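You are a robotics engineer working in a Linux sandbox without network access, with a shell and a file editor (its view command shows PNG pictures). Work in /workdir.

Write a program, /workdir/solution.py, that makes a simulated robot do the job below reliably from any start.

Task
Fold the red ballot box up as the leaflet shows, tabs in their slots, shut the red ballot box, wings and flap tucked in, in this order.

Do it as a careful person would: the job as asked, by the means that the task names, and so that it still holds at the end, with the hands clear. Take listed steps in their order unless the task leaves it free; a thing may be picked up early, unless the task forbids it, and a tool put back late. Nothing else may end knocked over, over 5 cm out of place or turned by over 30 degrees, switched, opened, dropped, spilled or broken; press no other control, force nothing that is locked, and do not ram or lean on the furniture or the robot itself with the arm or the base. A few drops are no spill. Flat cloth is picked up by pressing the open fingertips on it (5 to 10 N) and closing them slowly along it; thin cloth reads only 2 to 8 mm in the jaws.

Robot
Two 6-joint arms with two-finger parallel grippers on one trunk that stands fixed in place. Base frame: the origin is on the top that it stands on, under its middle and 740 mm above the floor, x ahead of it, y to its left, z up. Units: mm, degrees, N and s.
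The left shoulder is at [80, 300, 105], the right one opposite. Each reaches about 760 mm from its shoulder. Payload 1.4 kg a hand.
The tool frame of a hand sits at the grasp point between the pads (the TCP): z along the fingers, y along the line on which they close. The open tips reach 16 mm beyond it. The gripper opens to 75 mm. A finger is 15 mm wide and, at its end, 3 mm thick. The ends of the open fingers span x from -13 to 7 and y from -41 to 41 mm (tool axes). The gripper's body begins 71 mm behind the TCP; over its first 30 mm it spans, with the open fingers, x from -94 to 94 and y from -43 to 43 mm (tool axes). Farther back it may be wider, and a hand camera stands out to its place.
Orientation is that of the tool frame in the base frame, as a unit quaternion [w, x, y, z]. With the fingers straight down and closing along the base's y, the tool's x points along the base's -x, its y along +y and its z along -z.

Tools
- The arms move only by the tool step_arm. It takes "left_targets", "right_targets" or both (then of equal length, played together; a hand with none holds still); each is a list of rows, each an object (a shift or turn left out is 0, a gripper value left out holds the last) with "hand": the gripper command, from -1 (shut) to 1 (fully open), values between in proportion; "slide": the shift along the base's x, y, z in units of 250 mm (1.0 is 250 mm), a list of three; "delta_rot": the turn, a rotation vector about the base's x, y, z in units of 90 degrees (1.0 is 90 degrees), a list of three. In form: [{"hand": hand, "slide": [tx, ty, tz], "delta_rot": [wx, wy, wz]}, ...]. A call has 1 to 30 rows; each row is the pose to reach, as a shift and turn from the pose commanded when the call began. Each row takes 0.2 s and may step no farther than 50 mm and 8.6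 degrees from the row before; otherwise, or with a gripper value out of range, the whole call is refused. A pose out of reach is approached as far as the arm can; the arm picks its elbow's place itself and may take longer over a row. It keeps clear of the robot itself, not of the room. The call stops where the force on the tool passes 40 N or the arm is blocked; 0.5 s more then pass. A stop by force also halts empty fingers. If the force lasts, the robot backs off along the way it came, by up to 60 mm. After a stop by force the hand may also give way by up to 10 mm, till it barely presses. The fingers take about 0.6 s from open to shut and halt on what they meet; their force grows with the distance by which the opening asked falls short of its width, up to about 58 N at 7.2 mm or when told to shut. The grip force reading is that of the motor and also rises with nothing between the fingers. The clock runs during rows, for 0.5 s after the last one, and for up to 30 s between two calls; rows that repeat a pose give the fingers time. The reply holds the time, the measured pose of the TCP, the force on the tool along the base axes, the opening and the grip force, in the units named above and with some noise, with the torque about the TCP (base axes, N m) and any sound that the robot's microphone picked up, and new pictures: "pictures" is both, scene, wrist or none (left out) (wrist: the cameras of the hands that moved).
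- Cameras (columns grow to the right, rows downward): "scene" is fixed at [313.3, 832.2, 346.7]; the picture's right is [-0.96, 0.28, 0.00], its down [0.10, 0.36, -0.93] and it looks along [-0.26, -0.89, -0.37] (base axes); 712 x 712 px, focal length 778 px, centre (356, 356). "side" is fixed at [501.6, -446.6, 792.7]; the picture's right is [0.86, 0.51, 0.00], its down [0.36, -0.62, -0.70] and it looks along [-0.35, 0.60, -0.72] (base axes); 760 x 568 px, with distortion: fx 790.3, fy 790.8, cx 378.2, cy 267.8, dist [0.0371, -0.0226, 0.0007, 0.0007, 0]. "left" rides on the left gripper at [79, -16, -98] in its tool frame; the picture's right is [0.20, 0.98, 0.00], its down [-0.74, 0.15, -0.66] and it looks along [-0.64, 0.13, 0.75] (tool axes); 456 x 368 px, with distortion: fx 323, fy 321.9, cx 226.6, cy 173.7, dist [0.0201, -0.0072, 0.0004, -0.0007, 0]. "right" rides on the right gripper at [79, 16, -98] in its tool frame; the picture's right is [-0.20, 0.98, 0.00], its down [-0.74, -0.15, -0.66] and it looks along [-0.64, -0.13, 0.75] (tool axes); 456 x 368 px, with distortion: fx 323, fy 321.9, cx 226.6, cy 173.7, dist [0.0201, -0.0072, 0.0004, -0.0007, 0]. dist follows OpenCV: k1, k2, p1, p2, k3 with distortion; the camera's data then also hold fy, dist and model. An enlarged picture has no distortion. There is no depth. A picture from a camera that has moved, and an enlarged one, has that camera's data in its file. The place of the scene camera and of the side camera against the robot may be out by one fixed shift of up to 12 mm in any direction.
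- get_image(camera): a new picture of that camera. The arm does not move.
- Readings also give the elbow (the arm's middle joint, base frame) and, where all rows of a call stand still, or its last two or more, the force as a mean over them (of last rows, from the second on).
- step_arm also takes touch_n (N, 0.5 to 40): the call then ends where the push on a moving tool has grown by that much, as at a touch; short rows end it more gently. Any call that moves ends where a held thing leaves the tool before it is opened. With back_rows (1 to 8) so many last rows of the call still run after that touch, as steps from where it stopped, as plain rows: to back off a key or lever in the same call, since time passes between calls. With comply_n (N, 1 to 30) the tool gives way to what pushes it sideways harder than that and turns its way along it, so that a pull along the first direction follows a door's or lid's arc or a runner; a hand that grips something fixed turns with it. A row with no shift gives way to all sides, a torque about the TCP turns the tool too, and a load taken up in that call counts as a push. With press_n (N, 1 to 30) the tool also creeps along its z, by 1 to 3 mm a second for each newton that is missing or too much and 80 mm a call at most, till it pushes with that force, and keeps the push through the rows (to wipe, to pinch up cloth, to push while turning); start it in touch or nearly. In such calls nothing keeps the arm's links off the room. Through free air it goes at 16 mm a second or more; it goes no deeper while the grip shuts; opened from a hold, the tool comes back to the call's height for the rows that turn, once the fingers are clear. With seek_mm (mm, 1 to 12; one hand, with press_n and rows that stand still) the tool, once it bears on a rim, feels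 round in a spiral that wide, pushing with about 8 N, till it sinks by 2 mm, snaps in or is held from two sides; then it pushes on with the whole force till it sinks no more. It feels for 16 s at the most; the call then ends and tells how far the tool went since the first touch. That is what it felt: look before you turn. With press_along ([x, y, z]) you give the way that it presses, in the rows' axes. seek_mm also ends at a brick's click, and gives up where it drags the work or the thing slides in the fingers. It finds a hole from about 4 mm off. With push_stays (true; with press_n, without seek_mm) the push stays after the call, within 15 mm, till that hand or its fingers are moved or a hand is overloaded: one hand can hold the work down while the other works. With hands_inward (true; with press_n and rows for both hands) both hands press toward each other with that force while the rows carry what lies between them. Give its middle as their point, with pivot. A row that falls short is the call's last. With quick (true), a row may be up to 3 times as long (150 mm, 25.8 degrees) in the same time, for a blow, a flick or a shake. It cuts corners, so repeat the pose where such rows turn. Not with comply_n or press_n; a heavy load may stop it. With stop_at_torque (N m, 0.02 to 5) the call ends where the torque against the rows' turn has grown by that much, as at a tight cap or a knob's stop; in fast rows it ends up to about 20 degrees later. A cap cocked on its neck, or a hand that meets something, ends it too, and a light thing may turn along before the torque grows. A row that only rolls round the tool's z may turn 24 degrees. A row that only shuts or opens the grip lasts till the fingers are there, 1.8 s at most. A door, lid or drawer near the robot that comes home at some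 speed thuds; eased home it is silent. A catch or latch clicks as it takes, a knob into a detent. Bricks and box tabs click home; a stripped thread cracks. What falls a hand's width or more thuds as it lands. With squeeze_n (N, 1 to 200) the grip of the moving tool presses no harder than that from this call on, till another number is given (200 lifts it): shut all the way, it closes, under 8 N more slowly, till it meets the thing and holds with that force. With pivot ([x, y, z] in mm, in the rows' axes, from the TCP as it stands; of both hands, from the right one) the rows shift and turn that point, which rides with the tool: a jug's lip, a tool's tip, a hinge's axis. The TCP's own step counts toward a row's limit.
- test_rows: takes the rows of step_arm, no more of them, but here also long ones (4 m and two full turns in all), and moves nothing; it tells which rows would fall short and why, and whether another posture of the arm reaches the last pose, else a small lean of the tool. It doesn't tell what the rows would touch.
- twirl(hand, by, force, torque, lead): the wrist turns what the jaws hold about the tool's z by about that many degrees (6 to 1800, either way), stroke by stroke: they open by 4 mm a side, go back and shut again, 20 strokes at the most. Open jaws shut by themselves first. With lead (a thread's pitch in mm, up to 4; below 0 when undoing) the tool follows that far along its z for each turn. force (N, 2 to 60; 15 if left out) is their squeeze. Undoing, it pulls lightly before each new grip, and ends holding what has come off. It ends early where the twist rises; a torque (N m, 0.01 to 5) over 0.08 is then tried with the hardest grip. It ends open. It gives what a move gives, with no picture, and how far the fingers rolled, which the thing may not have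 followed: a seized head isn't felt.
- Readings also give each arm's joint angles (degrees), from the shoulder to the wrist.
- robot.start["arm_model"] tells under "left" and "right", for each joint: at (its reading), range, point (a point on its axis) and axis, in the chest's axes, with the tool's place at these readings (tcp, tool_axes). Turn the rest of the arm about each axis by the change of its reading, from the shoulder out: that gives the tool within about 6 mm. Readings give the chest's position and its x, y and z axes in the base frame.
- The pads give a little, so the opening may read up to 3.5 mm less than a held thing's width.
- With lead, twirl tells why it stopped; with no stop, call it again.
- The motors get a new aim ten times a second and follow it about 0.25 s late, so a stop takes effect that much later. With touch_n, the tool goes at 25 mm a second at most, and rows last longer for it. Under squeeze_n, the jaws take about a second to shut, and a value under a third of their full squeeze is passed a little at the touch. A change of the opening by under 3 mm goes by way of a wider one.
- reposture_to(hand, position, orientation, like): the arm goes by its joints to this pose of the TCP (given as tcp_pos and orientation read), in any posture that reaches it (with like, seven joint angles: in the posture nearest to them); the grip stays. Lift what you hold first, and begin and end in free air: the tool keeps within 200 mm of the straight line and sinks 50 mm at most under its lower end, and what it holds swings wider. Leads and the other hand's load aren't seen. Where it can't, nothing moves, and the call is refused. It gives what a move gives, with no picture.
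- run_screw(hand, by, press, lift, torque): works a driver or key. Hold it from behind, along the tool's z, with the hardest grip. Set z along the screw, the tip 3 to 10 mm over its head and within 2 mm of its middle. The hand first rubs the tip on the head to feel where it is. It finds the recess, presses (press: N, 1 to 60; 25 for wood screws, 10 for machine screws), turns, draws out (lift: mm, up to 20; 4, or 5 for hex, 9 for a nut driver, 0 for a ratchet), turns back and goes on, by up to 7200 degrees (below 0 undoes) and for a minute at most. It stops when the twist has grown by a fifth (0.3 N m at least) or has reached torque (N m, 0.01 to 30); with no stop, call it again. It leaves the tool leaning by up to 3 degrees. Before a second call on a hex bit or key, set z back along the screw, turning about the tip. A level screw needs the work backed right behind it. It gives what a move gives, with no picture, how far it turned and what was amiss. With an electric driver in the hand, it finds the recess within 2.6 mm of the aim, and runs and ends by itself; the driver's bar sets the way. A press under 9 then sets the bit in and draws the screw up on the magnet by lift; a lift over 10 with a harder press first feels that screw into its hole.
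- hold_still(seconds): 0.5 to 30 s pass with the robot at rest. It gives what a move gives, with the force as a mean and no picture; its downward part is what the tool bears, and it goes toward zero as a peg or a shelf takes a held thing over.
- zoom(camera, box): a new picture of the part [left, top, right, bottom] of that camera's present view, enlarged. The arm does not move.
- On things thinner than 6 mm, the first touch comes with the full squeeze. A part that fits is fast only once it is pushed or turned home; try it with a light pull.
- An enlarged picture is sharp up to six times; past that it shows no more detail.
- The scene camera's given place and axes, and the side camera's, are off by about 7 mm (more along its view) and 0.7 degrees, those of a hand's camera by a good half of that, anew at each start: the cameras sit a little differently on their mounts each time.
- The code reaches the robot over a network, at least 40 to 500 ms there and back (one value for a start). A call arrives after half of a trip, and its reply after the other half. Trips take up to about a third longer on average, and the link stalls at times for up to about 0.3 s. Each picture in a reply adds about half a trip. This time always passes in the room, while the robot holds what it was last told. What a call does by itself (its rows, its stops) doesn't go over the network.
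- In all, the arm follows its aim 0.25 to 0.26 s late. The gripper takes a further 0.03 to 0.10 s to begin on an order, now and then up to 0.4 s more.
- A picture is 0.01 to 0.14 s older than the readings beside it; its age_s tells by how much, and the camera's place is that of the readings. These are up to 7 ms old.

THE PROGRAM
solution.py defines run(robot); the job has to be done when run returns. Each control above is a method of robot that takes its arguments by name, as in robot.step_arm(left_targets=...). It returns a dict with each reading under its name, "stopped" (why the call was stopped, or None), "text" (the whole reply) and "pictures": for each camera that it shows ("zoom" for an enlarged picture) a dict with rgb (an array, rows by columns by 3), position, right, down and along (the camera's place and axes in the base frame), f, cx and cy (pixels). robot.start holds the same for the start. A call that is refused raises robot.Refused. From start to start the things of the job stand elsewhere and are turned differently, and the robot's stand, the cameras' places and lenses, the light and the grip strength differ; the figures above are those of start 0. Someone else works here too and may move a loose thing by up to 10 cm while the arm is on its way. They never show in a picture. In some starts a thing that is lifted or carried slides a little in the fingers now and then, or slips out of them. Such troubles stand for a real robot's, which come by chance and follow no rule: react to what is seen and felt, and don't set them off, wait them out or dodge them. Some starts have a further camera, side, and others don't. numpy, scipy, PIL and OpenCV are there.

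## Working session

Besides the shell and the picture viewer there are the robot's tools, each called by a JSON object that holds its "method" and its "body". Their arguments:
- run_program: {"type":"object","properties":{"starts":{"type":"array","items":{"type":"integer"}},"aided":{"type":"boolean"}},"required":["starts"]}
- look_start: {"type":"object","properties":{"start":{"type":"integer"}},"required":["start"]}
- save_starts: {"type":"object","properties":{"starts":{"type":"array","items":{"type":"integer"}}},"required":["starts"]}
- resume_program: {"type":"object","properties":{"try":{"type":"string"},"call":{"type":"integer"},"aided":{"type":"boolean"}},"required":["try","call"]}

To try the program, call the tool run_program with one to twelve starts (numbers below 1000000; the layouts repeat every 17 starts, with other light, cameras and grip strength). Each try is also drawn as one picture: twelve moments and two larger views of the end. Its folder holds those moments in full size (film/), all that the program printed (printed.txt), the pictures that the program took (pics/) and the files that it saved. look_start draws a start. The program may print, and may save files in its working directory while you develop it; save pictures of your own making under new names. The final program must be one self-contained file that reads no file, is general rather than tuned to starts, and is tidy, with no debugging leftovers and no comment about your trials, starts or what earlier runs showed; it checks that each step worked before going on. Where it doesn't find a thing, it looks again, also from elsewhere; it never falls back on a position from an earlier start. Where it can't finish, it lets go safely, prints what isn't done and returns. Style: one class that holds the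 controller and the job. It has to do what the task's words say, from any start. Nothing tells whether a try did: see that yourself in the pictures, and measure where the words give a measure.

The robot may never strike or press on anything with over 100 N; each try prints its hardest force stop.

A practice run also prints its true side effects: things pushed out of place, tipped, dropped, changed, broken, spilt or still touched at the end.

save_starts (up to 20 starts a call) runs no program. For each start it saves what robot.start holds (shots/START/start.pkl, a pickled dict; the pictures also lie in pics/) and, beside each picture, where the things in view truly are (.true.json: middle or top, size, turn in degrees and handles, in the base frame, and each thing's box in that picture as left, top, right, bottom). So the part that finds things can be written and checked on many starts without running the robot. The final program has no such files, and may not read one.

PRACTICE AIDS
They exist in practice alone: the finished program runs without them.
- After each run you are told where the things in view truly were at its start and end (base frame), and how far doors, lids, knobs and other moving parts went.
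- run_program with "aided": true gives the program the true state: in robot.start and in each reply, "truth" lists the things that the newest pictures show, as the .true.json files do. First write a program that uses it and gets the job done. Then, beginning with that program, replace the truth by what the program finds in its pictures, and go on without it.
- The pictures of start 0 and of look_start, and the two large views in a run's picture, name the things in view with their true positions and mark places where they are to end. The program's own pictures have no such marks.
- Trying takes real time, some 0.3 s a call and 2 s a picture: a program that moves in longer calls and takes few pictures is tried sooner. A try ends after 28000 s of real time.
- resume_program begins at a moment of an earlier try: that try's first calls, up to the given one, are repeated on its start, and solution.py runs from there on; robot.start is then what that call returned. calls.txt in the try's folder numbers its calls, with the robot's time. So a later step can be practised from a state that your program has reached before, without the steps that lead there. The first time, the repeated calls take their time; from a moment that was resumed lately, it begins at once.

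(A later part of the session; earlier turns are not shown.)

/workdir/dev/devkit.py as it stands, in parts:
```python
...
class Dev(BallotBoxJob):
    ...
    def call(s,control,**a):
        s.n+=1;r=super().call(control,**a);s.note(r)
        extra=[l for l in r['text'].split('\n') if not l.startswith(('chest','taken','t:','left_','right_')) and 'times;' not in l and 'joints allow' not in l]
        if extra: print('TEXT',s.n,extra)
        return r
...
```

```bash
cd /workdir; sed -i "s/'joints allow' not in l\]/'joints allow' not in l and 'stops so far' not in l]/" dev/devkit.py; cat > lg <<'E'
#!/bin/bash
# lg run start from to : log lines between call numbers
grep -v "^TEXT [0-9]* \['stops so far[^']*'\]$" runs/$1_start$2/log.txt | awk -v a=$3 -v b=${4:-9999} '{ if (match($0,/#[0-9]+/)) n=substr($0,RSTART+1,RLENGTH-1)+0; if (n>=a && n<=b) print }' | cut -c1-${5:-170}
E
chmod +x lg; ./lg 057 10 268 | head -32; echo ====; ./lg 057 9 225 9999 260 | head -50
```

```text
look#273 R[43,-59,26]f[1,0,4]g2 [243,-6,2] -105/0 B=68 L=-6 be+=-11 fe-=92 be-=94
STEP a side wall is not raised ['outer-'] t 548.8 real 485
 lack[2,-1,-3]off[0,0,0]#276 L[-248,1,13]f[0,-0,1]g0 [243,-7,17] -106/7 B=68 L=-6 be+=-10 o+=3 t+=4 fe-=92 be-=94
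 lack[-0,2,2]off[1,-1,-2]#277 L[-216,-2,8]f[-1,1,0]g0 [243,-7,17] -106/7 
 lack[3,2,4]off[0,0,0]#279 L[-205,-2,47]f[-2,1,-1]g0 [245,-9,2] -107/0 B=68 L=-6 be+=-8 fe-=92 be-=94 o-=16 t-=10 i-=8
 lack[-1,1,0]off[2,1,3]#280 L[-171,-1,86]f[-2,0,-0]g0 [245,-9,2] -107/0 B=68 L=-6 be+=-8 fe-=92 be-=94 o-=42 t-=9 i-=8
 lack[-0,-3,-1]off[2,2,3]#281 L[-134,3,107]f[-1,1,0]g0 [245,-9,2] -107/0 B=68 L=-6 be+=-8 fe-=92 be-=94 o-=64 t-=8 i-=7
 lack[-0,-2,-2]off[2,0,2]#282 L[-96,2,111]f[-1,2,1]g0 [245,-9,2] -107/0 B=68 L=-6 be+=-8 fe-=92 be-=94 o-=85 t-=7 i-=6
 lack[-1,-1,-1]off[2,-2,0]#283 L[-95,1,109]f[-1,2,-0]g0 [245,-9,2] -107/0 B=68 L=-6 be+=-8 fe-=92 be-=94 o-=86 t-=6 i-=6
look#289 R[43,-58,26]f[3,-0,5]g2 [245,-9,2] -107/0 B=68 L=-6 be+=-8 fe-=92 be-=94 o-=42
STEP the back wall is not upright ['back'] t 579.9 real 519
 lack[-1,2,2]off[0,0,0]#292 L[-121,81,126]f[-1,1,-0]g0 [245,-8,2] -106/0 B=85 L=-6 be+=-8 fe-=92 be-=94 o-=42 w-=2
 lack[-1,-2,-1]off[-1,2,1]#293 L[-121,43,131]f[-1,3,1]g0 [245,-8,4] -106/2 F=92 B=92 be+=-8 fe-=92 be-=94 o-=42 w-=9
look#300 R[44,-59,26]f[2,-0,5]g2 [245,-7,2] -106/0 B=82 L=-4 be+=-8 fe-=92 be-=94 o-=42
STEP the back wall is not upright ['back'] t 612.4 real 557
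 lack[-2,0,2]off[0,0,0]#303 L[-120,83,127]f[-2,3,0]g0 [245,-7,2] -106/0 B=84 L=-4 be+=-8 fe-=92 be-=94 o-=42 w-=2
 lack[1,-2,0]off[-2,0,1]#304 L[-123,44,130]f[-0,2,-0]g0 [244,-6,4] -105/2 F=92 B=92 be+=-8 fe-=92 be-=94 o-=42 w-=8
look#311 R[44,-58,26]f[2,-0,5]g2 [244,-6,2] -105/0 B=82 L=-4 be+=-8 fe-=92 be-=94 o-=42
STEP the back wall is not upright ['back'] t 640.9 real 588
 lack[-1,-1,2]off[0,0,0]#313 L[-122,79,127]f[0,2,0]g0 [244,-6,2] -105/0 B=85 L=-4 be+=-8 fe-=92 be-=94 o-=42 w-=2
 lack[1,-2,-1]off[-1,-0,2]#314 L[-123,43,131]f[-1,2,1]g0 [244,-6,4] -105/2 F=92 B=92 be+=-8 fe-=92 be-=94 o-=42 w-=10
look#320 R[44,-58,26]f[1,-0,5]g2 [244,-6,2] -105/0 B=82 L=-4 be+=-8 fe-=92 be-=94 o-=42
UNFINISHED the back wall is not upright
====
 lack[-1,-1,-3]off[0,0,0]#226 L[-130,-73,24]f[-2,0,1]g0 [241,-7,2] -105/0 
 lack[-1,-0,2]off[-1,-1,-2]#227 L[-135,-59,19]f[-1,-3,-0]g0 [241,-7,2] -106/0 B=76 L=-6 be+=-12 fe-=12 be-=-12
 lack[-1,3,2]off[-1,-1,-1]#228 L[-134,-48,19]f[0,-3,-1]g0 [245,-9,2] -107/0 B=76 L=-6 be+=-12 fe-=23 be-=-12
 lack[1,3,-1]off[-2,2,1]#229 L[-127,-32,21]f[-2,-2,-0]g0 [245,-10,2] -107/0 B=76 L=-6 be+=-12 fe-=52 be-=-12
 lack[1,3,-1]off[-1,4,0]#230 L[-112,-22,22]f[-1,-2,-0]g0 [245,-10,2] -107/0 B=76 L=-6 be+=-12 fe-=82 be-=-12
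 lack[1,1,-0]off[-1,6,-1]#231 L[-97,-15,21]f[-1,0,0]g0 [245,-10,2] -107/0 B=76 L=-6 be+=-12 fe-=111 be-=-12
 lack[1,1,0]off[0,7,-1]#232 L[-77,-21,20]f[-1,-1,0]g0 [245,-10,2] -107/0 B=76 L=-6 be+=-12 fe-=142 be-=-12
 lack[1,-3,1]off[1,8,-1]#233 L[-63,-31,19]f[-1,2,1]g0 [245,-10,2] -107/0 B=76 L=-6 be+=-12 fe-=164 be-=-12
 lack[-0,-2,1]off[2,5,1]#234 L[-62,-31,20]f[-1,2,1]g0 [245,-10,2] -107/0 B=76 L=-6 be+=-12 fe-=166 be-=-12
 lack[-1,-2,-0]off[2,3,2]#235 L[-61,-32,21]f[-1,2,1]g0 [245,-9,2] -107/0 B=76 L=-6 be+=-12 fe-=167 be-=-12
 lack[-1,-1,-0]off[1,2,1]#236 L[-61,-33,21]f[-1,2,1]g0 [245,-9,2] -107/0 
look#242 R[43,-58,25]f[1,0,4]g2 [245,-9,2] -107/0 B=76 L=-6 be+=-12 fe-=95 be-=-12
STEP the back ear is not folded in ['back ear-'] t 426.0 real 410
 plan left [22,107,163,39,30,15] z [50,40,-77] x [87,-21,45] q [29,0,144,1,66,101] 0.3s
 lack[2,-1,-1]off[0,0,0]#244 L[-126,92,14]f[-0,1,0]g0 [245,-9,2] -107/0 
 lack[-2,4,6]off[1,-1,-1]#245 L[-132,69,12]f[-1,1,0]g0 [244,-9,2] -106/0 B=76 L=-6 be+=-12 fe-=95
 lack[-0,1,1]off[-0,2,3]#246 L[-134,53,21]f[-0,2,-1]g0 [243,-7,3] -105/2 B=76 L=-6 be+=-12 fe-=95 be-=16
 lack[1,-3,-0]off[-0,3,4]#247 L[-129,43,26]f[-2,2,-1]g0 [243,-7,2] -105/0 B=78 L=-6 be+=-12 fe-=95 be-=36
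 lack[2,-3,-0]off[0,1,4]#248 L[-119,32,29]f[-1,1,-0]g0 [243,-7,2] -105/0 B=81 L=-6 be+=-12 fe-=95 be-=59
 lack[-2,1,-3]off[2,-2,4]#249 L[-99,22,33]f[-1,1,-1]g0 [243,-7,2] -105/0 B=81 L=-6 be+=-12 fe-=95 be-=95
 lack[-1,-1,-1]off[0,-1,2]#250 L[-83,25,30]f[-2,1,-0]g0 [243,-7,2] -105/0 B=78 L=-6 be+=-12 fe-=95 be-=119
 lack[0,-2,-0]off[-0,-2,1]#251 L[-70,34,28]f[-1,1,-0]g0 [243,-8,2] -105/0 B=77 L=-6 be+=-12 fe-=95 be-=144
 lack[2,-2,-1]off[-0,-3,1]#252 L[-62,48,25]f[-1,-1,1]g0 [243,-8,2] -106/0 B=70 L=-6 be+=-12 fe-=95 be-=167
 lack[0,-1,-1]off[2,-5,0]#253 L[-60,47,25]f[-1,0,0]g0 [243,-8,2] -106/0 
look#260 R[43,-57,25]f[0,0,4]g2 [243,-8,2] -106/0 B=70 L=-6 be+=-12 fe-=95 be-=90
STEP a side wall is not raised ['outer-'] t 457.1 real 444
 lack[1,-0,-3]off[0,0,0]#263 L[-247,0,13]f[-0,0,0]g0 [243,-9,17] -106/7 B=70 L=-6 be+=-12 o+=3 t+=4 fe-=95 be-=90
 lack[0,1,1]off[1,-0,-2]#264 L[-217,-1,9]f[-0,2,-0]g0 [243,-9,17] -106/7 
 lack[3,1,4]off[0,0,0]#266 L[-205,-1,46]f[-1,-0,-1]g0 [243,-11,2] -106/0 B=70 L=-6 be+=-10 fe-=95 be-=90 o-=18 t-=9 i-=8
 lack[-0,0,2]off[2,1,3]#267 L[-171,-0,84]f[-0,-1,-1]g0 [243,-11,2] -106/0 B=70 L=-6 be+=-10 fe-=95 be-=90 o-=43 t-=8 i-=8
 lack[-1,-2,-2]off[2,1,5]#268 L[-133,2,108]f[-2,2,0]g0 [243,-10,2] -106/0 B=70 L=-6 be+=-10 fe-=95 be-=90 o-=66 t-=8 i-=7
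 lack[-1,-1,-2]off[1,-1,3]#269 L[-94,1,110]f[-0,0,0]g0 [243,-10,2] -106/0 B=70 L=-6 be+=-10 fe-=95 be-=90 o-=86 t-=7 i-=6
look#275 R[44,-57,26]f[1,0,3]g2 [244,-10,2] -106/0 B=70 L=-6 be+=-10 fe-=95 be-=90 o-=40
STEP the back wall is not upright ['back'] t 483.8 real 476
 lack[-2,3,1]off[0,0,0]#278 L[-120,80,127]f[-0,2,0]g0 [244,-10,2] -106/0 B=86 L=-6 be+=-10 fe-=95 be-=90 o-=40 w-=2
 lack[0,-2,-1]off[-1,3,1]#279 L[-122,44,131]f[-1,3,0]g0 [243,-9,4] -106/2 F=92 B=92 be+=-10 fe-=95 be-=90 o-=40 w-=9
look#286 R[43,-56,25]f[1,0,4]g2 [243,-9,2] -106/0 B=83 L=-5 be+=-10 fe-=95 be-=90 o-=40
STEP the tabs are not in their slots ['outer-', 'top-', 'inner-'] t 511.0 real 509
 lack[2,1,2]off[0,0,0]#288 L[-233,-21,28]f[-1,1,-1]g70 [243,-9,2] -106/0 
 lack[-4,0,1]off[2,1,2]#289 L[-170,-20,86]f[-1,-0,-2]g70 [243,-9,2] -106/0 B=83 L=-5 be+=-10 fe-=95 be-=90 o-=67 t-=3 i-=2
 lack[-2,3,1]off[-1,1,2]#290 L[-128,-23,97]f[-1,-0,-1]g70 [243,-9,2] -106/0 B=83 L=-5 be+=-10 fe-=95 be-=90 o-=88 t-=4 i-=3
 lack[5,3,2]off[-3,3,3]#291 L[-105,-25,91]f[-3,-2,0]g70 [243,-9,2] -106/0 B=83 L=-5 be+=-10 fe-=95 be-=91 o-=90 t-=21 i-=14
 lack[7,3,-4]off[-3,3,3]#292 L[-94,-26,84]f[-2,-1,3]g70 [243,-9,2] -106/0 B=83 L=-5 be+=-10 fe-=95 be-=91 o-=90 t-=40 i-=14
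 lack[3,3,0]off[2,5,1]#293 L[-84,-26,62]f[-0,-0,3]g70 [243,-9,2] -106/0 B=83 L=-5 be+=-10 fe-=95 be-=91 o-=90 t-=72 i-=12
 lack[-2,0,-2]off[5,8,1]#294 L[-73,-24,50]f[-3,-2,2]g54 [243,-9,2] -106/0 B=84 L=-5 be+=-10 fe-=95 be-=91 o-=90 t-=87 i-=16
 lack[-1,-3,-3]off[4,8,-0]#295 L[-77,-22,38]f[-2,-2,2]g45 [243,-9,2] -106/0 B=84 L=-5 be+=-10 fe-=95 be-=91 o-=90 t-=88 i-=36
 lack[-0,-6,0]off[2,5,-3]#296 L[-84,-20,26]f[-3,1,2]g31 [243,-9,2] -106/0 B=84 L=-5 be+=-10 fe-=95 be-=91 o-=90 t-=91 i-=60
TEXT 297 ['stops so far: 1, the hardest at 40 N', 'stopped in row 2 (left hand): the held thing left the tool; the commanded pose is now the measured one']
 lack[-2,-5,-3]off[2,1,-3]#298 L[-88,-21,24]f[-3,-1,3]g22 [243,-10,2] -106/0 B=83 L=-5 be+=-10 fe-=90 be-=90 o-=90 t-=82 i-=82
TEXT 301 ['stops so far: 2, the hardest at 40 N', 'stopped in row 2 (left hand): the force on the tool passed its limit at 40 N (the readings are from after the stop); the commanded pose is now the measured one']
```

```bash
cd /workdir; ./lg 057 9 298 9999 200; echo ===; grep -v "^ lack\|^TEXT [0-9]* \['stops" runs/057_start0/log.txt | cut -c1-150 | tail -n +4
```

```text
 lack[-2,-5,-3]off[2,1,-3]#298 L[-88,-21,24]f[-3,-1,3]g22 [243,-10,2] -106/0 B=83 L=-5 be+=-10 fe-=90 be-=90 o-=90 t-=82 i-=82
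TEXT 301 ['stops so far: 2, the hardest at 40 N', 'stopped in row 2 (left hand): the force on the tool passed its limit at 40 N (the readings are from after the stop); the commanded pose is now the me
Trouble: stopped in row 2 (left hand): the force on the tool passed its limit at 40 N (the readings are from after the stop); the commanded pose is now the measured one.
look#313  [241,-7,2] -105/0 B=83 L=-5 be+=-10 fe-=90 be-=90 o-=90 t-=71 i-=108
UNFINISHED the tabs are not in their slots
===
gauge [-3.5  2.9  0. ] -0.008394417959181055
STEP the front wall is not raised ['front'] t 85.1 real 76
look#66  [216,196,2] 118/0 
STEP the blank does not lie at the table's edge () t 113.8 real 100
look#81  [252,97,2] 120/0 
STEP the blank does not lie at the table's edge () t 150.2 real 133
look#96  [266,47,2] 121/0 
look#123  [261,40,2] 117/0 F=74
STEP the back wall is not raised ['back', 'front'] t 235.0 real 207
look#135 L[-1,-58,23]f[-0,0,1]g2 [207,91,3] -166/2 
 plan right [92,77,63,17,17,24] z [-34,-76,-55] x [94,-28,-20] q [49,17,138,-12,66,55] 0.5s
look#172  [202,94,2] -166/0 F=59 B=83 L=-7 be+=-12 i+=3? be-=-12
STEP the front ear is not folded in ['front ear+'] t 320.1 real 294
look#187 L[-1,-54,28]f[0,-0,6]g2 [241,3,2] -76/0 
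look#195  [241,3,2] -76/0 F=74 B=78 L=-7 be+=-12 be-=-12
look#208 L[-44,-55,26]f[-1,-0,2]g2 [240,2,2] -76/0 
 plan right [82,61,87,20,56,14] z [-47,0,-88] x [88,-0,-47] q [47,-5,130,39,64,-53] 0.4s
look#224 L[-43,-56,25]f[-1,-0,2]g2 [241,3,2] -75/0 B=77 L=-7 fe+=87 be+=-12 be-=-12
STEP the back ear is not folded in ['back ear+'] t 404.1 real 382
 plan right [34,100,154,40,30,12] z [-50,40,-77] x [-87,-21,45] q [28,-4,147,0,67,105] 0.5s
look#241 L[-43,-55,25]f[-0,-0,3]g2 [239,3,2] -76/0 B=70 L=-7 fe+=87 be+=82 be-=-12
STEP a side wall is not raised ['outer+'] t 436.1 real 418
look#256 L[-44,-56,25]f[-1,-0,4]g2 [239,6,2] -75/0 B=70 L=-7 fe+=87 be+=82 o+=39 be-=-9
STEP the back wall is not upright ['back'] t 463.4 real 451
look#267 L[-43,-56,25]f[-1,0,4]g2 [238,6,2] -76/0 B=83 L=-5 fe+=87 be+=82 o+=36 be-=-9
STEP the tabs are not in their slots ['outer+', 'top+', 'inner+'] t 490.9 real 484
TEXT 285 ['heard: click, click']
look#293 L[-44,-54,25]f[0,-0,3]g2 [234,-1,2] -77/0 B=83 L=-6 be-=-9
STEP the front ear is not folded in ['front ear-'] t 537.4 real 540
look#306  [241,-7,2] -105/0 
look#319 R[45,-56,23]f[0,-0,3]g2 [241,-8,2] -105/0 
 plan left [91,67,90,21,56,14] z [47,-0,-88] x [-88,-0,-47] q [49,-3,129,37,63,-54] 0.4s
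look#335 R[44,-57,23]f[-1,-0,4]g2 [244,-11,2] -107/0 B=83 L=-6 fe-=90 be-=-10
STEP the back ear is not folded in ['back ear-'] t 605.1 real 612
 plan left [35,105,158,40,29,12] z [50,40,-77] x [87,-21,45] q [30,-1,146,-2,66,104] 0.4s
look#354 R[44,-57,23]f[-0,0,3]g2 [242,-10,2] -105/0 B=83 L=-6 fe+=90 be+=90 o+=90 t+=79 i+=100 fe-=90 be-=93
STEP a side wall is not raised ['outer-'] t 638.8 real 652
look#370 R[44,-57,22]f[1,0,3]g2 [241,-14,2] -107/0 B=83 L=-6 fe+=90 be+=90 o+=90 t+=79 i+=100 fe-=90 be-=93 o-=40
STEP the tabs are not in their slots ['outer-', 'top-', 'inner-'] t 668.6 real 688
TEXT 381 ['stopped in row 2 (left hand): the held thing left the tool; the commanded pose is now the measured one']
TEXT 384 ['heard: click, click']
look#394 R[44,-56,23]f[1,-0,4]g2 [240,-12,2] -105/0 B=84 L=-6 fe+=90 be+=90 o+=90 t+=79 i+=100
STEP a wing is not folded in ['wing-'] t 708.6 real 741
 plan left [57,157,171,68,86,15] z [79,0,-62] x [62,-0,79] q [20,7,123,43,36,95] 0.1s
look#413 R[44,-56,23]f[0,-1,3]g2 [240,-13,2] -106/0 B=90 L=-7 fe+=90 be+=90 o+=90 t+=79 i+=100 w-=86
STEP a wing is not folded in ['wing+'] t 745.4 real 787
look#427  [240,0,2] -76/0 B=90 L=-7 fe+=90 be+=90 o+=90 t+=79 i+=100 w-=86
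look#440 L[-44,-54,25]f[-0,-1,2]g2 [237,0,2] -76/0 B=90 L=-7 fe+=90 be+=90 o+=90 t+=79 i+=100 w-=86
 plan right [49,147,155,67,86,15] z [-79,-0,-62] x [-62,0,79] q [16,4,126,47,37,94] 0.1s
look#457 L[-44,-54,24]f[-0,-0,2]g2 [236,0,2] -76/0 B=91 L=-4 fe+=90 be+=90 o+=90 t+=78 i+=101 w+=83 w-=86
STEP a wing is not folded in ['wing+'] t 828.2 real 870
 plan right [52,143,152,67,86,15] z [-79,-0,-62] x [-62,0,79] q [16,3,127,46,37,95] 0.1s
look#474 L[-45,-54,24]f[-1,-0,3]g2 [236,0,2] -76/0 B=91 L=-4 fe+=90 be+=90 o+=90 t+=78 i+=101 w+=86 w-=86
STEP the flap is not folded ['flap'] t 860.4 real 909
look#484  [239,-2,2] -88/0 B=91? L=-4 fe+=90 be+=90 o+=90 t+=78 i+=101 w+=86 w-=86
look#495 L[-89,-10,68]f[1,-1,24]g0 [239,-2,2] -88/0 B=91 L=-4 fe+=90 be+=90? o+=90 t+=78 i+=101 w+=86 fe-=90 be-=90 o-=90 t-=95 i-=86 w-=86
 plan right [14,65,100,73,129,23] z [-62,59,-53] x [79,46,-41] q [69,-31,122,33,106,-49] 0.2s
look#511 L[-88,-10,68]f[1,-1,24]g0 [239,-1,2] -88/0 B=85 L=-4 P=52 fe+=90 be+=90? o+=90 t+=78 i+=101 w+=86 fe-=90 be-=90 o-=90 t-=95 i-=85 w-=86
STEP the lid is not folded ['lid'] t 915.9 real 968
 plan right [44,118,87,60,106,8] z [-57,41,-71] x [82,29,-50] q [77,-12,132,19,102,-29] 0.1s
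look#524 L[-88,-10,68]f[1,-1,24]g0 [239,-1,2] -88/0 B=91 L=43 P=52 fe+=90 be+=90? o+=90 t+=78 i+=101 w+=88 fe-=90 be-=90 o-=90 t-=95 i-=85 w-=89
STEP the lid is not shut ['lid', 'flap'] t 936.8 real 991
look#550 L[-89,-9,68]f[1,-0,24]g0 [239,-1,2] -88/0 B=90 L=92 P=87 fe+=90 be+=90? o+=90 t+=78 i+=101 w+=89 fe-=90 be-=90 o-=90 t-=95 i-=85 w-=88
look#556  [239,-1,2] -88/0 B=90? L=92 P=87 fe+=90 be+=90 o+=90 t+=78 i+=101 w+=89 fe-=90 be-=90 o-=90 t-=95 i-=85 w-=88
DONE
```

```bash
cd /workdir; ./lg 057 0 394 413 130 | sed 's/B=.*i+=10[01]//' ; ./lg 057 0 440 474 130| sed 's/B=.*i+=10[01]//' | grep "g1[0-9] \|look"; grep "w[+-]=1[3-9][0-9]" runs/057_start14/log.txt | sed 's/B=.*i[+-]=[0-9]* w/w/' | cut -c1-120; grep "^look" runs/057_start14/log.txt | cut -c1-150 | tail -22
```

```text
look#394 R[44,-56,23]f[1,-0,4]g2 [240,-12,2] -105/0 
STEP a wing is not folded in ['wing-'] t 708.6 real 741
 plan left [57,157,171,68,86,15] z [79,0,-62] x [62,-0,79] q [20,7,123,43,36,95] 0.1s
 lack[2,-0,5]off[0,0,0]#397 L[-122,113,100]f[-1,2,0]g56 [240,-12,2] -106/0 
 lack[-1,-2,0]off[1,-0,4]#398 L[-119,79,104]f[-2,2,-1]g56 [239,-11,2] -105/1  w-=16
 lack[4,-4,0]off[0,-1,4]#399 L[-114,63,104]f[-4,2,-1]g56 [239,-11,3] -105/1  w-=37
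 lack[1,-3,-1]off[3,-5,4]#400 L[-89,56,105]f[-4,2,0]g56 [239,-11,2] -105/1  w-=102
 lack[-4,3,0]off[4,-7,4]#401 L[-66,50,105]f[-1,0,0]g48 [239,-12,2] -106/0  w-=130
 lack[-0,5,-2]off[1,-5,4]#402 L[-59,50,106]f[-1,-1,-1]g34 [239,-12,2] -106/0  w-=142
 lack[0,3,-2]off[1,-1,3]#403 L[-59,53,107]f[-1,-2,-1]g34 [240,-13,2] -106/0  w-=143
 lack[-0,-0,-2]off[1,2,1]#404 L[-59,55,106]f[-0,-3,-0]g34 [240,-13,2] -106/0  w-=146
 lack[3,2,-1]off[1,2,1]#405 L[-57,56,106]f[-2,-1,-0]g14 [240,-13,2] -106/0  w-=164
look#413 R[44,-56,23]f[0,-1,3]g2 [240,-13,2] -106/0  w-=86
STEP a wing is not folded in ['wing+'] t 745.4 real 787
look#440 L[-44,-54,25]f[-0,-1,2]g2 [237,0,2] -76/0  w-=86
 lack[-3,2,-1]off[-2,-6,2]#449 R[57,49,106]f[3,1,1]g14 [236,0,2] -76/0  w+=160
look#457 L[-44,-54,24]f[-0,-0,2]g2 [236,0,2] -76/0  w+=83 w-=86
 lack[-5,-1,0]off[0,-4,-1]#466 R[59,51,105]f[2,1,-0]g14 [236,0,2] -76/0  w+=158
look#474 L[-45,-54,24]f[-1,-0,3]g2 [236,0,2] -76/0  w+=86 w-=86
 lack[1,0,-1]off[0,-6,-1]#415 L[-60,52,106]f[-2,0,0]g34 [228,-5,2] -105/0 B=91 L=-13 w-=140
 lack[3,2,-1]off[0,-6,-1]#416 L[-57,53,105]f[-2,2,1]g14 [228,-5,2] -105/0 B=91 L=-5 w-=164
 lack[-1,1,-4]off[-0,-4,2]#457 R[60,46,109]f[2,-0,0]g34 [230,5,2] -75/1 B=91 L=-10 w+=139 w-=84?
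 lack[0,-1,-4]off[-1,-3,-2]#458 R[59,48,109]f[1,-1,0]g34 [230,5,2] -75/0 B=91 L=-11 w+=141 w-=84?
 lack[-2,1,-0]off[-1,-4,-5]#460 R[56,49,105]f[1,1,1]g14 [230,5,2] -75/0 B=91 L=-3 w+=163 w-=84?
look#230  [235,10,2] -74/0 F=76 B=80? L=-16 fe+=93 be+=-30 be-=-34
look#243 L[-44,-57,25]f[-1,0,3]g2 [233,8,2] -75/0 
look#260 L[-45,-57,25]f[-1,0,4]g2 [233,7,2] -75/0 B=80 L=-16 fe+=93 be+=87 be-=-34
look#275 L[-44,-57,25]f[-1,0,3]g2 [233,9,2] -75/0 B=80 L=-16 fe+=93 be+=87 o+=41 be-=-34
look#286 L[-45,-57,25]f[-1,0,4]g2 [232,7,2] -76/0 B=87 L=-12 fe+=93 be+=87 o+=40 be-=-34
look#308 L[-45,-56,25]f[-1,0,4]g2 [231,7,2] -76/0 B=86 L=-13 be-=-34
look#320  [230,-3,2] -105/0 
look#333 R[43,-54,25]f[0,-0,2]g2 [228,-2,2] -105/0 
look#350 R[43,-56,25]f[1,0,4]g2 [231,-4,2] -105/0 B=86 L=-13 fe-=94 be-=-34
look#369 R[43,-55,25]f[0,0,4]g2 [230,-3,2] -105/0 B=86 L=-13 fe-=94 be-=89
look#385 R[43,-56,25]f[1,0,4]g2 [230,-5,2] -105/0 B=86 L=-13 fe-=94 be-=89 o-=41
look#407 R[43,-56,25]f[1,-0,4]g2 [229,-5,2] -105/0 B=86 L=-13
look#424 R[43,-56,25]f[1,0,4]g2 [228,-4,2] -104/0 B=91 L=-11 w-=84
look#436  [231,4,2] -75/0 
look#449 L[-43,-57,25]f[0,0,3]g2 [231,6,2] -75/0 
look#468 L[-44,-57,25]f[0,0,5]g2 [230,5,2] -76/0 B=91 L=-5 w+=85 w-=84
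look#478  [230,2,2] -88/0 B=91? L=-5 w+=85 w-=84
look#488 L[-89,-9,70]f[1,-1,23]g0 [230,1,2] -88/0 B=91 L=-5 w+=85 fe-=90 be-=90 o-=90 t-=94 i-=86 w-=84
look#504 L[-89,-8,70]f[1,-0,24]g0 [230,1,2] -88/0 B=85 L=-6 P=53 w+=85 fe-=90 be-=90 o-=90 t-=95 i-=86 w-=84
look#518 L[-90,-8,70]f[1,-0,25]g0 [227,0,2] -90/0 B=91 L=46 P=53 w+=88 fe-=90 be-=90 o-=90 t-=95 i-=85 w-=88
look#543 L[-89,-7,70]f[0,-1,24]g0 [227,1,2] -90/0 B=90 L=92 P=87 w+=89 fe-=90 be-=90 o-=90 t-=95 i-=85 w-=88
look#549  [227,0,2] -90/0 B=90? L=92 P=87 w+=89 fe-=90 be-=90 o-=90 t-=95 i-=85 w-=88
```

```bash
cd /workdir; grep -B3 -A6 "B=1[45]" runs/057_start14/log.txt | cut -c1-170 | head -16;  grep  "B=14" runs/057_start0/log.txt | cut -c1-170; grep -c look runs/057*/log.txt; grep "^look" runs/057_start14/log.txt | cut -c1-150 | head -12
```

```text
 lack[-2,-1,8]off[0,2,-3]#105 L[-43,-106,-44]f[-1,-1,-1]g0 [216,37,2] 119/0 
 lack[0,-2,4]off[-2,1,3]#106 L[-45,-110,-6]f[0,-1,-4]g0 [216,37,3] 119/2 F=8 B=2
 lack[0,0,-2]off[-1,-1,6]#107 L[-45,-106,19]f[2,-2,-4]g0 [215,37,10] 119/9 F=12 B=9 o+=2
 lack[3,7,-4]off[-1,-0,4]#108 L[-48,-99,37]f[0,-6,-2]g0 [213,35,15] 117/13 F=17 B=14 o+=2 o-=2
 lack[8,1,-2]off[2,5,1]#109 L[-53,-78,47]f[-3,-4,-2]g0 [212,31,9] 115/8 F=47 B=8 o+=2 o-=2
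 lack[5,5,5]off[8,6,-1]#110 L[-50,-65,44]f[-4,-7,-2]g0 [212,32,4] 115/3 F=68 B=3
 lack[-6,-1,4]off[12,10,3]#111 L[-39,-44,44]f[-2,-5,-0]g0 [212,31,2] 115/0 F=103
 lack[-6,-2,2]off[8,9,6]#112 L[-39,-30,40]f[-2,-5,1]g0 [212,31,2] 115/0 F=121
 lack[-6,0,1]off[3,8,8]#113 L[-39,-24,35]f[-0,-5,1]g0 [212,31,2] 115/0 F=132
 lack[-4,-2,-1]off[-2,8,9]#114 L[-41,-22,37]f[2,-2,1]g0 [212,31,2] 115/0 F=133
--
 lack[2,13,-20]off[0,0,0]#157 R[-54,32,70]f[-1,1,3]g0 [191,96,2] -166/0 F=55 B=113 L=3
 lack[-1,-1,-5]off[2,10,-10]#158 R[-51,35,51]f[1,1,4]g0 [191,96,2] -167/0 F=55 B=118
 lack[-0,-3,1]off[1,9,-14]#159 R[-52,26,38]f[0,2,6]g0 [191,96,2] -167/0 F=55 B=135
 lack[0,-4,-3]off[1,7,-13]#160 R[-52,22,36]f[2,10,15]g0 [191,96,2] -166/0 F=55 B=141 L=-10 be+=-12 be-=-12 w-=-5
 lack[0,-4,-4]off[1,4,-16]#161 R[-52,18,31]f[4,15,20]g0 [191,96,2] -166/0 F=55 B=147 L=-20 be+=-28 be-=-28 w-=-5
 lack[-1,-4,-3]off[-1,3,-10]#158 R[-51,18,31]f[3,14,21]g0 [202,94,2] -166/0 F=57 B=143 L=-14 be+=-16 i+=3? be-=-16 w-=-5
 lack[-2,-3,0]off[-1,-0,-13]#159 R[-50,17,27]f[4,16,21]g0 [202,94,2] -166/0 F=57 B=144 L=-17 be+=-21 i+=3? be-=-21 w-=-6
 lack[-1,-2,1]off[-2,-3,-13]#160 R[-51,16,26]f[4,16,21]g0 [202,94,2] -166/0 F=57 B=146 L=-19 be+=-25 i+=3? be-=-25 w-=-6
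 lack[-1,-2,2]off[-3,-4,-13]#161 R[-51,15,25]f[5,18,22]g0 [202,94,2] -166/0 F=57 B=147 L=-22 be+=-28 i+=3? be-=-28 w-=-6
runs/057_start0/log.txt:31
runs/057_start10/log.txt:17
runs/057_start14/log.txt:32
runs/057_start3/log.txt:22
runs/057_start9/log.txt:15
look#68  [164,55,2] 109/0 
look#83  [209,41,2] 117/0 
look#98  [216,37,2] 119/0 
look#125  [212,31,2] 115/0 F=76
look#138 L[-1,-57,24]f[-0,-0,3]g2 [197,94,2] -166/0 
look#172  [191,95,2] -166/0 F=61 B=86 L=-16 be+=-36 be-=-36
look#186 L[1,-56,27]f[-0,-0,6]g2 [231,8,2] -76/0 
look#195  [231,8,2] -76/0 F=76 B=80 L=-16 be+=-30 be-=-36
look#207 L[-43,-56,27]f[-0,-0,5]g2 [230,6,2] -76/0 
look#223 L[-43,-57,27]f[-0,-0,5]g2 [234,9,2] -74/0 B=80 L=-16 fe+=93 be+=-30 be-=-34
look#230  [235,10,2] -74/0 F=76 B=80? L=-16 fe+=93 be+=-30 be-=-34
look#243 L[-44,-57,25]f[-1,0,3]g2 [233,8,2] -75/0 
```

```bash
cd /workdir; ./lg 057 14 161 172; grep -n "" runs/057_start14/calls.txt | sed -n 158,170p | cut -c1-150; ls runs/057_start14/film
```

```text
 lack[0,-4,-4]off[1,4,-16]#161 R[-52,18,31]f[4,15,20]g0 [191,96,2] -166/0 F=55 B=147 L=-20 be+=-28 be-=-28 w-=-5
 lack[-0,-2,-0]off[1,0,-19]#162 R[-52,16,28]f[4,16,21]g0 [191,96,2] -166/0 F=55 B=152 L=-28 be+=-46 be-=-46 w-=-6
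 lack[0,1,2]off[1,-1,-19]#163 R[-52,13,26]f[3,13,22]g0 [191,96,2] -166/0 F=55 B=160 L=-40 be+=-73 be-=-73 w-=-5
look#172  [191,95,2] -166/0 F=61 B=86 L=-16 be+=-36 be-=-36
STEP the front ear is not folded in ['front ear+'] t 338.7 real 303
158:158 315.4 s step_arm
159:159 316.5 s step_arm
160:160 317.9 s step_arm
161:161 319.2 s step_arm
162:162 320.3 s step_arm
163:163 321.4 s step_arm
164:164 324.2 s step_arm
165:165 325.9 s step_arm
166:166 328.2 s step_arm
167:167 332.7 s step_arm
168:168 338.7 s step_arm
169:169 338.9 s get_image
170:170 339.2 s get_image
00_0s.png
01_33s.png
02_81s.png
03_109s.png
04_159s.png
05_234s.png
06_328s.png
07_455s.png
08_627s.png
09_739s.png
10_869s.png
11_1014s.png
```

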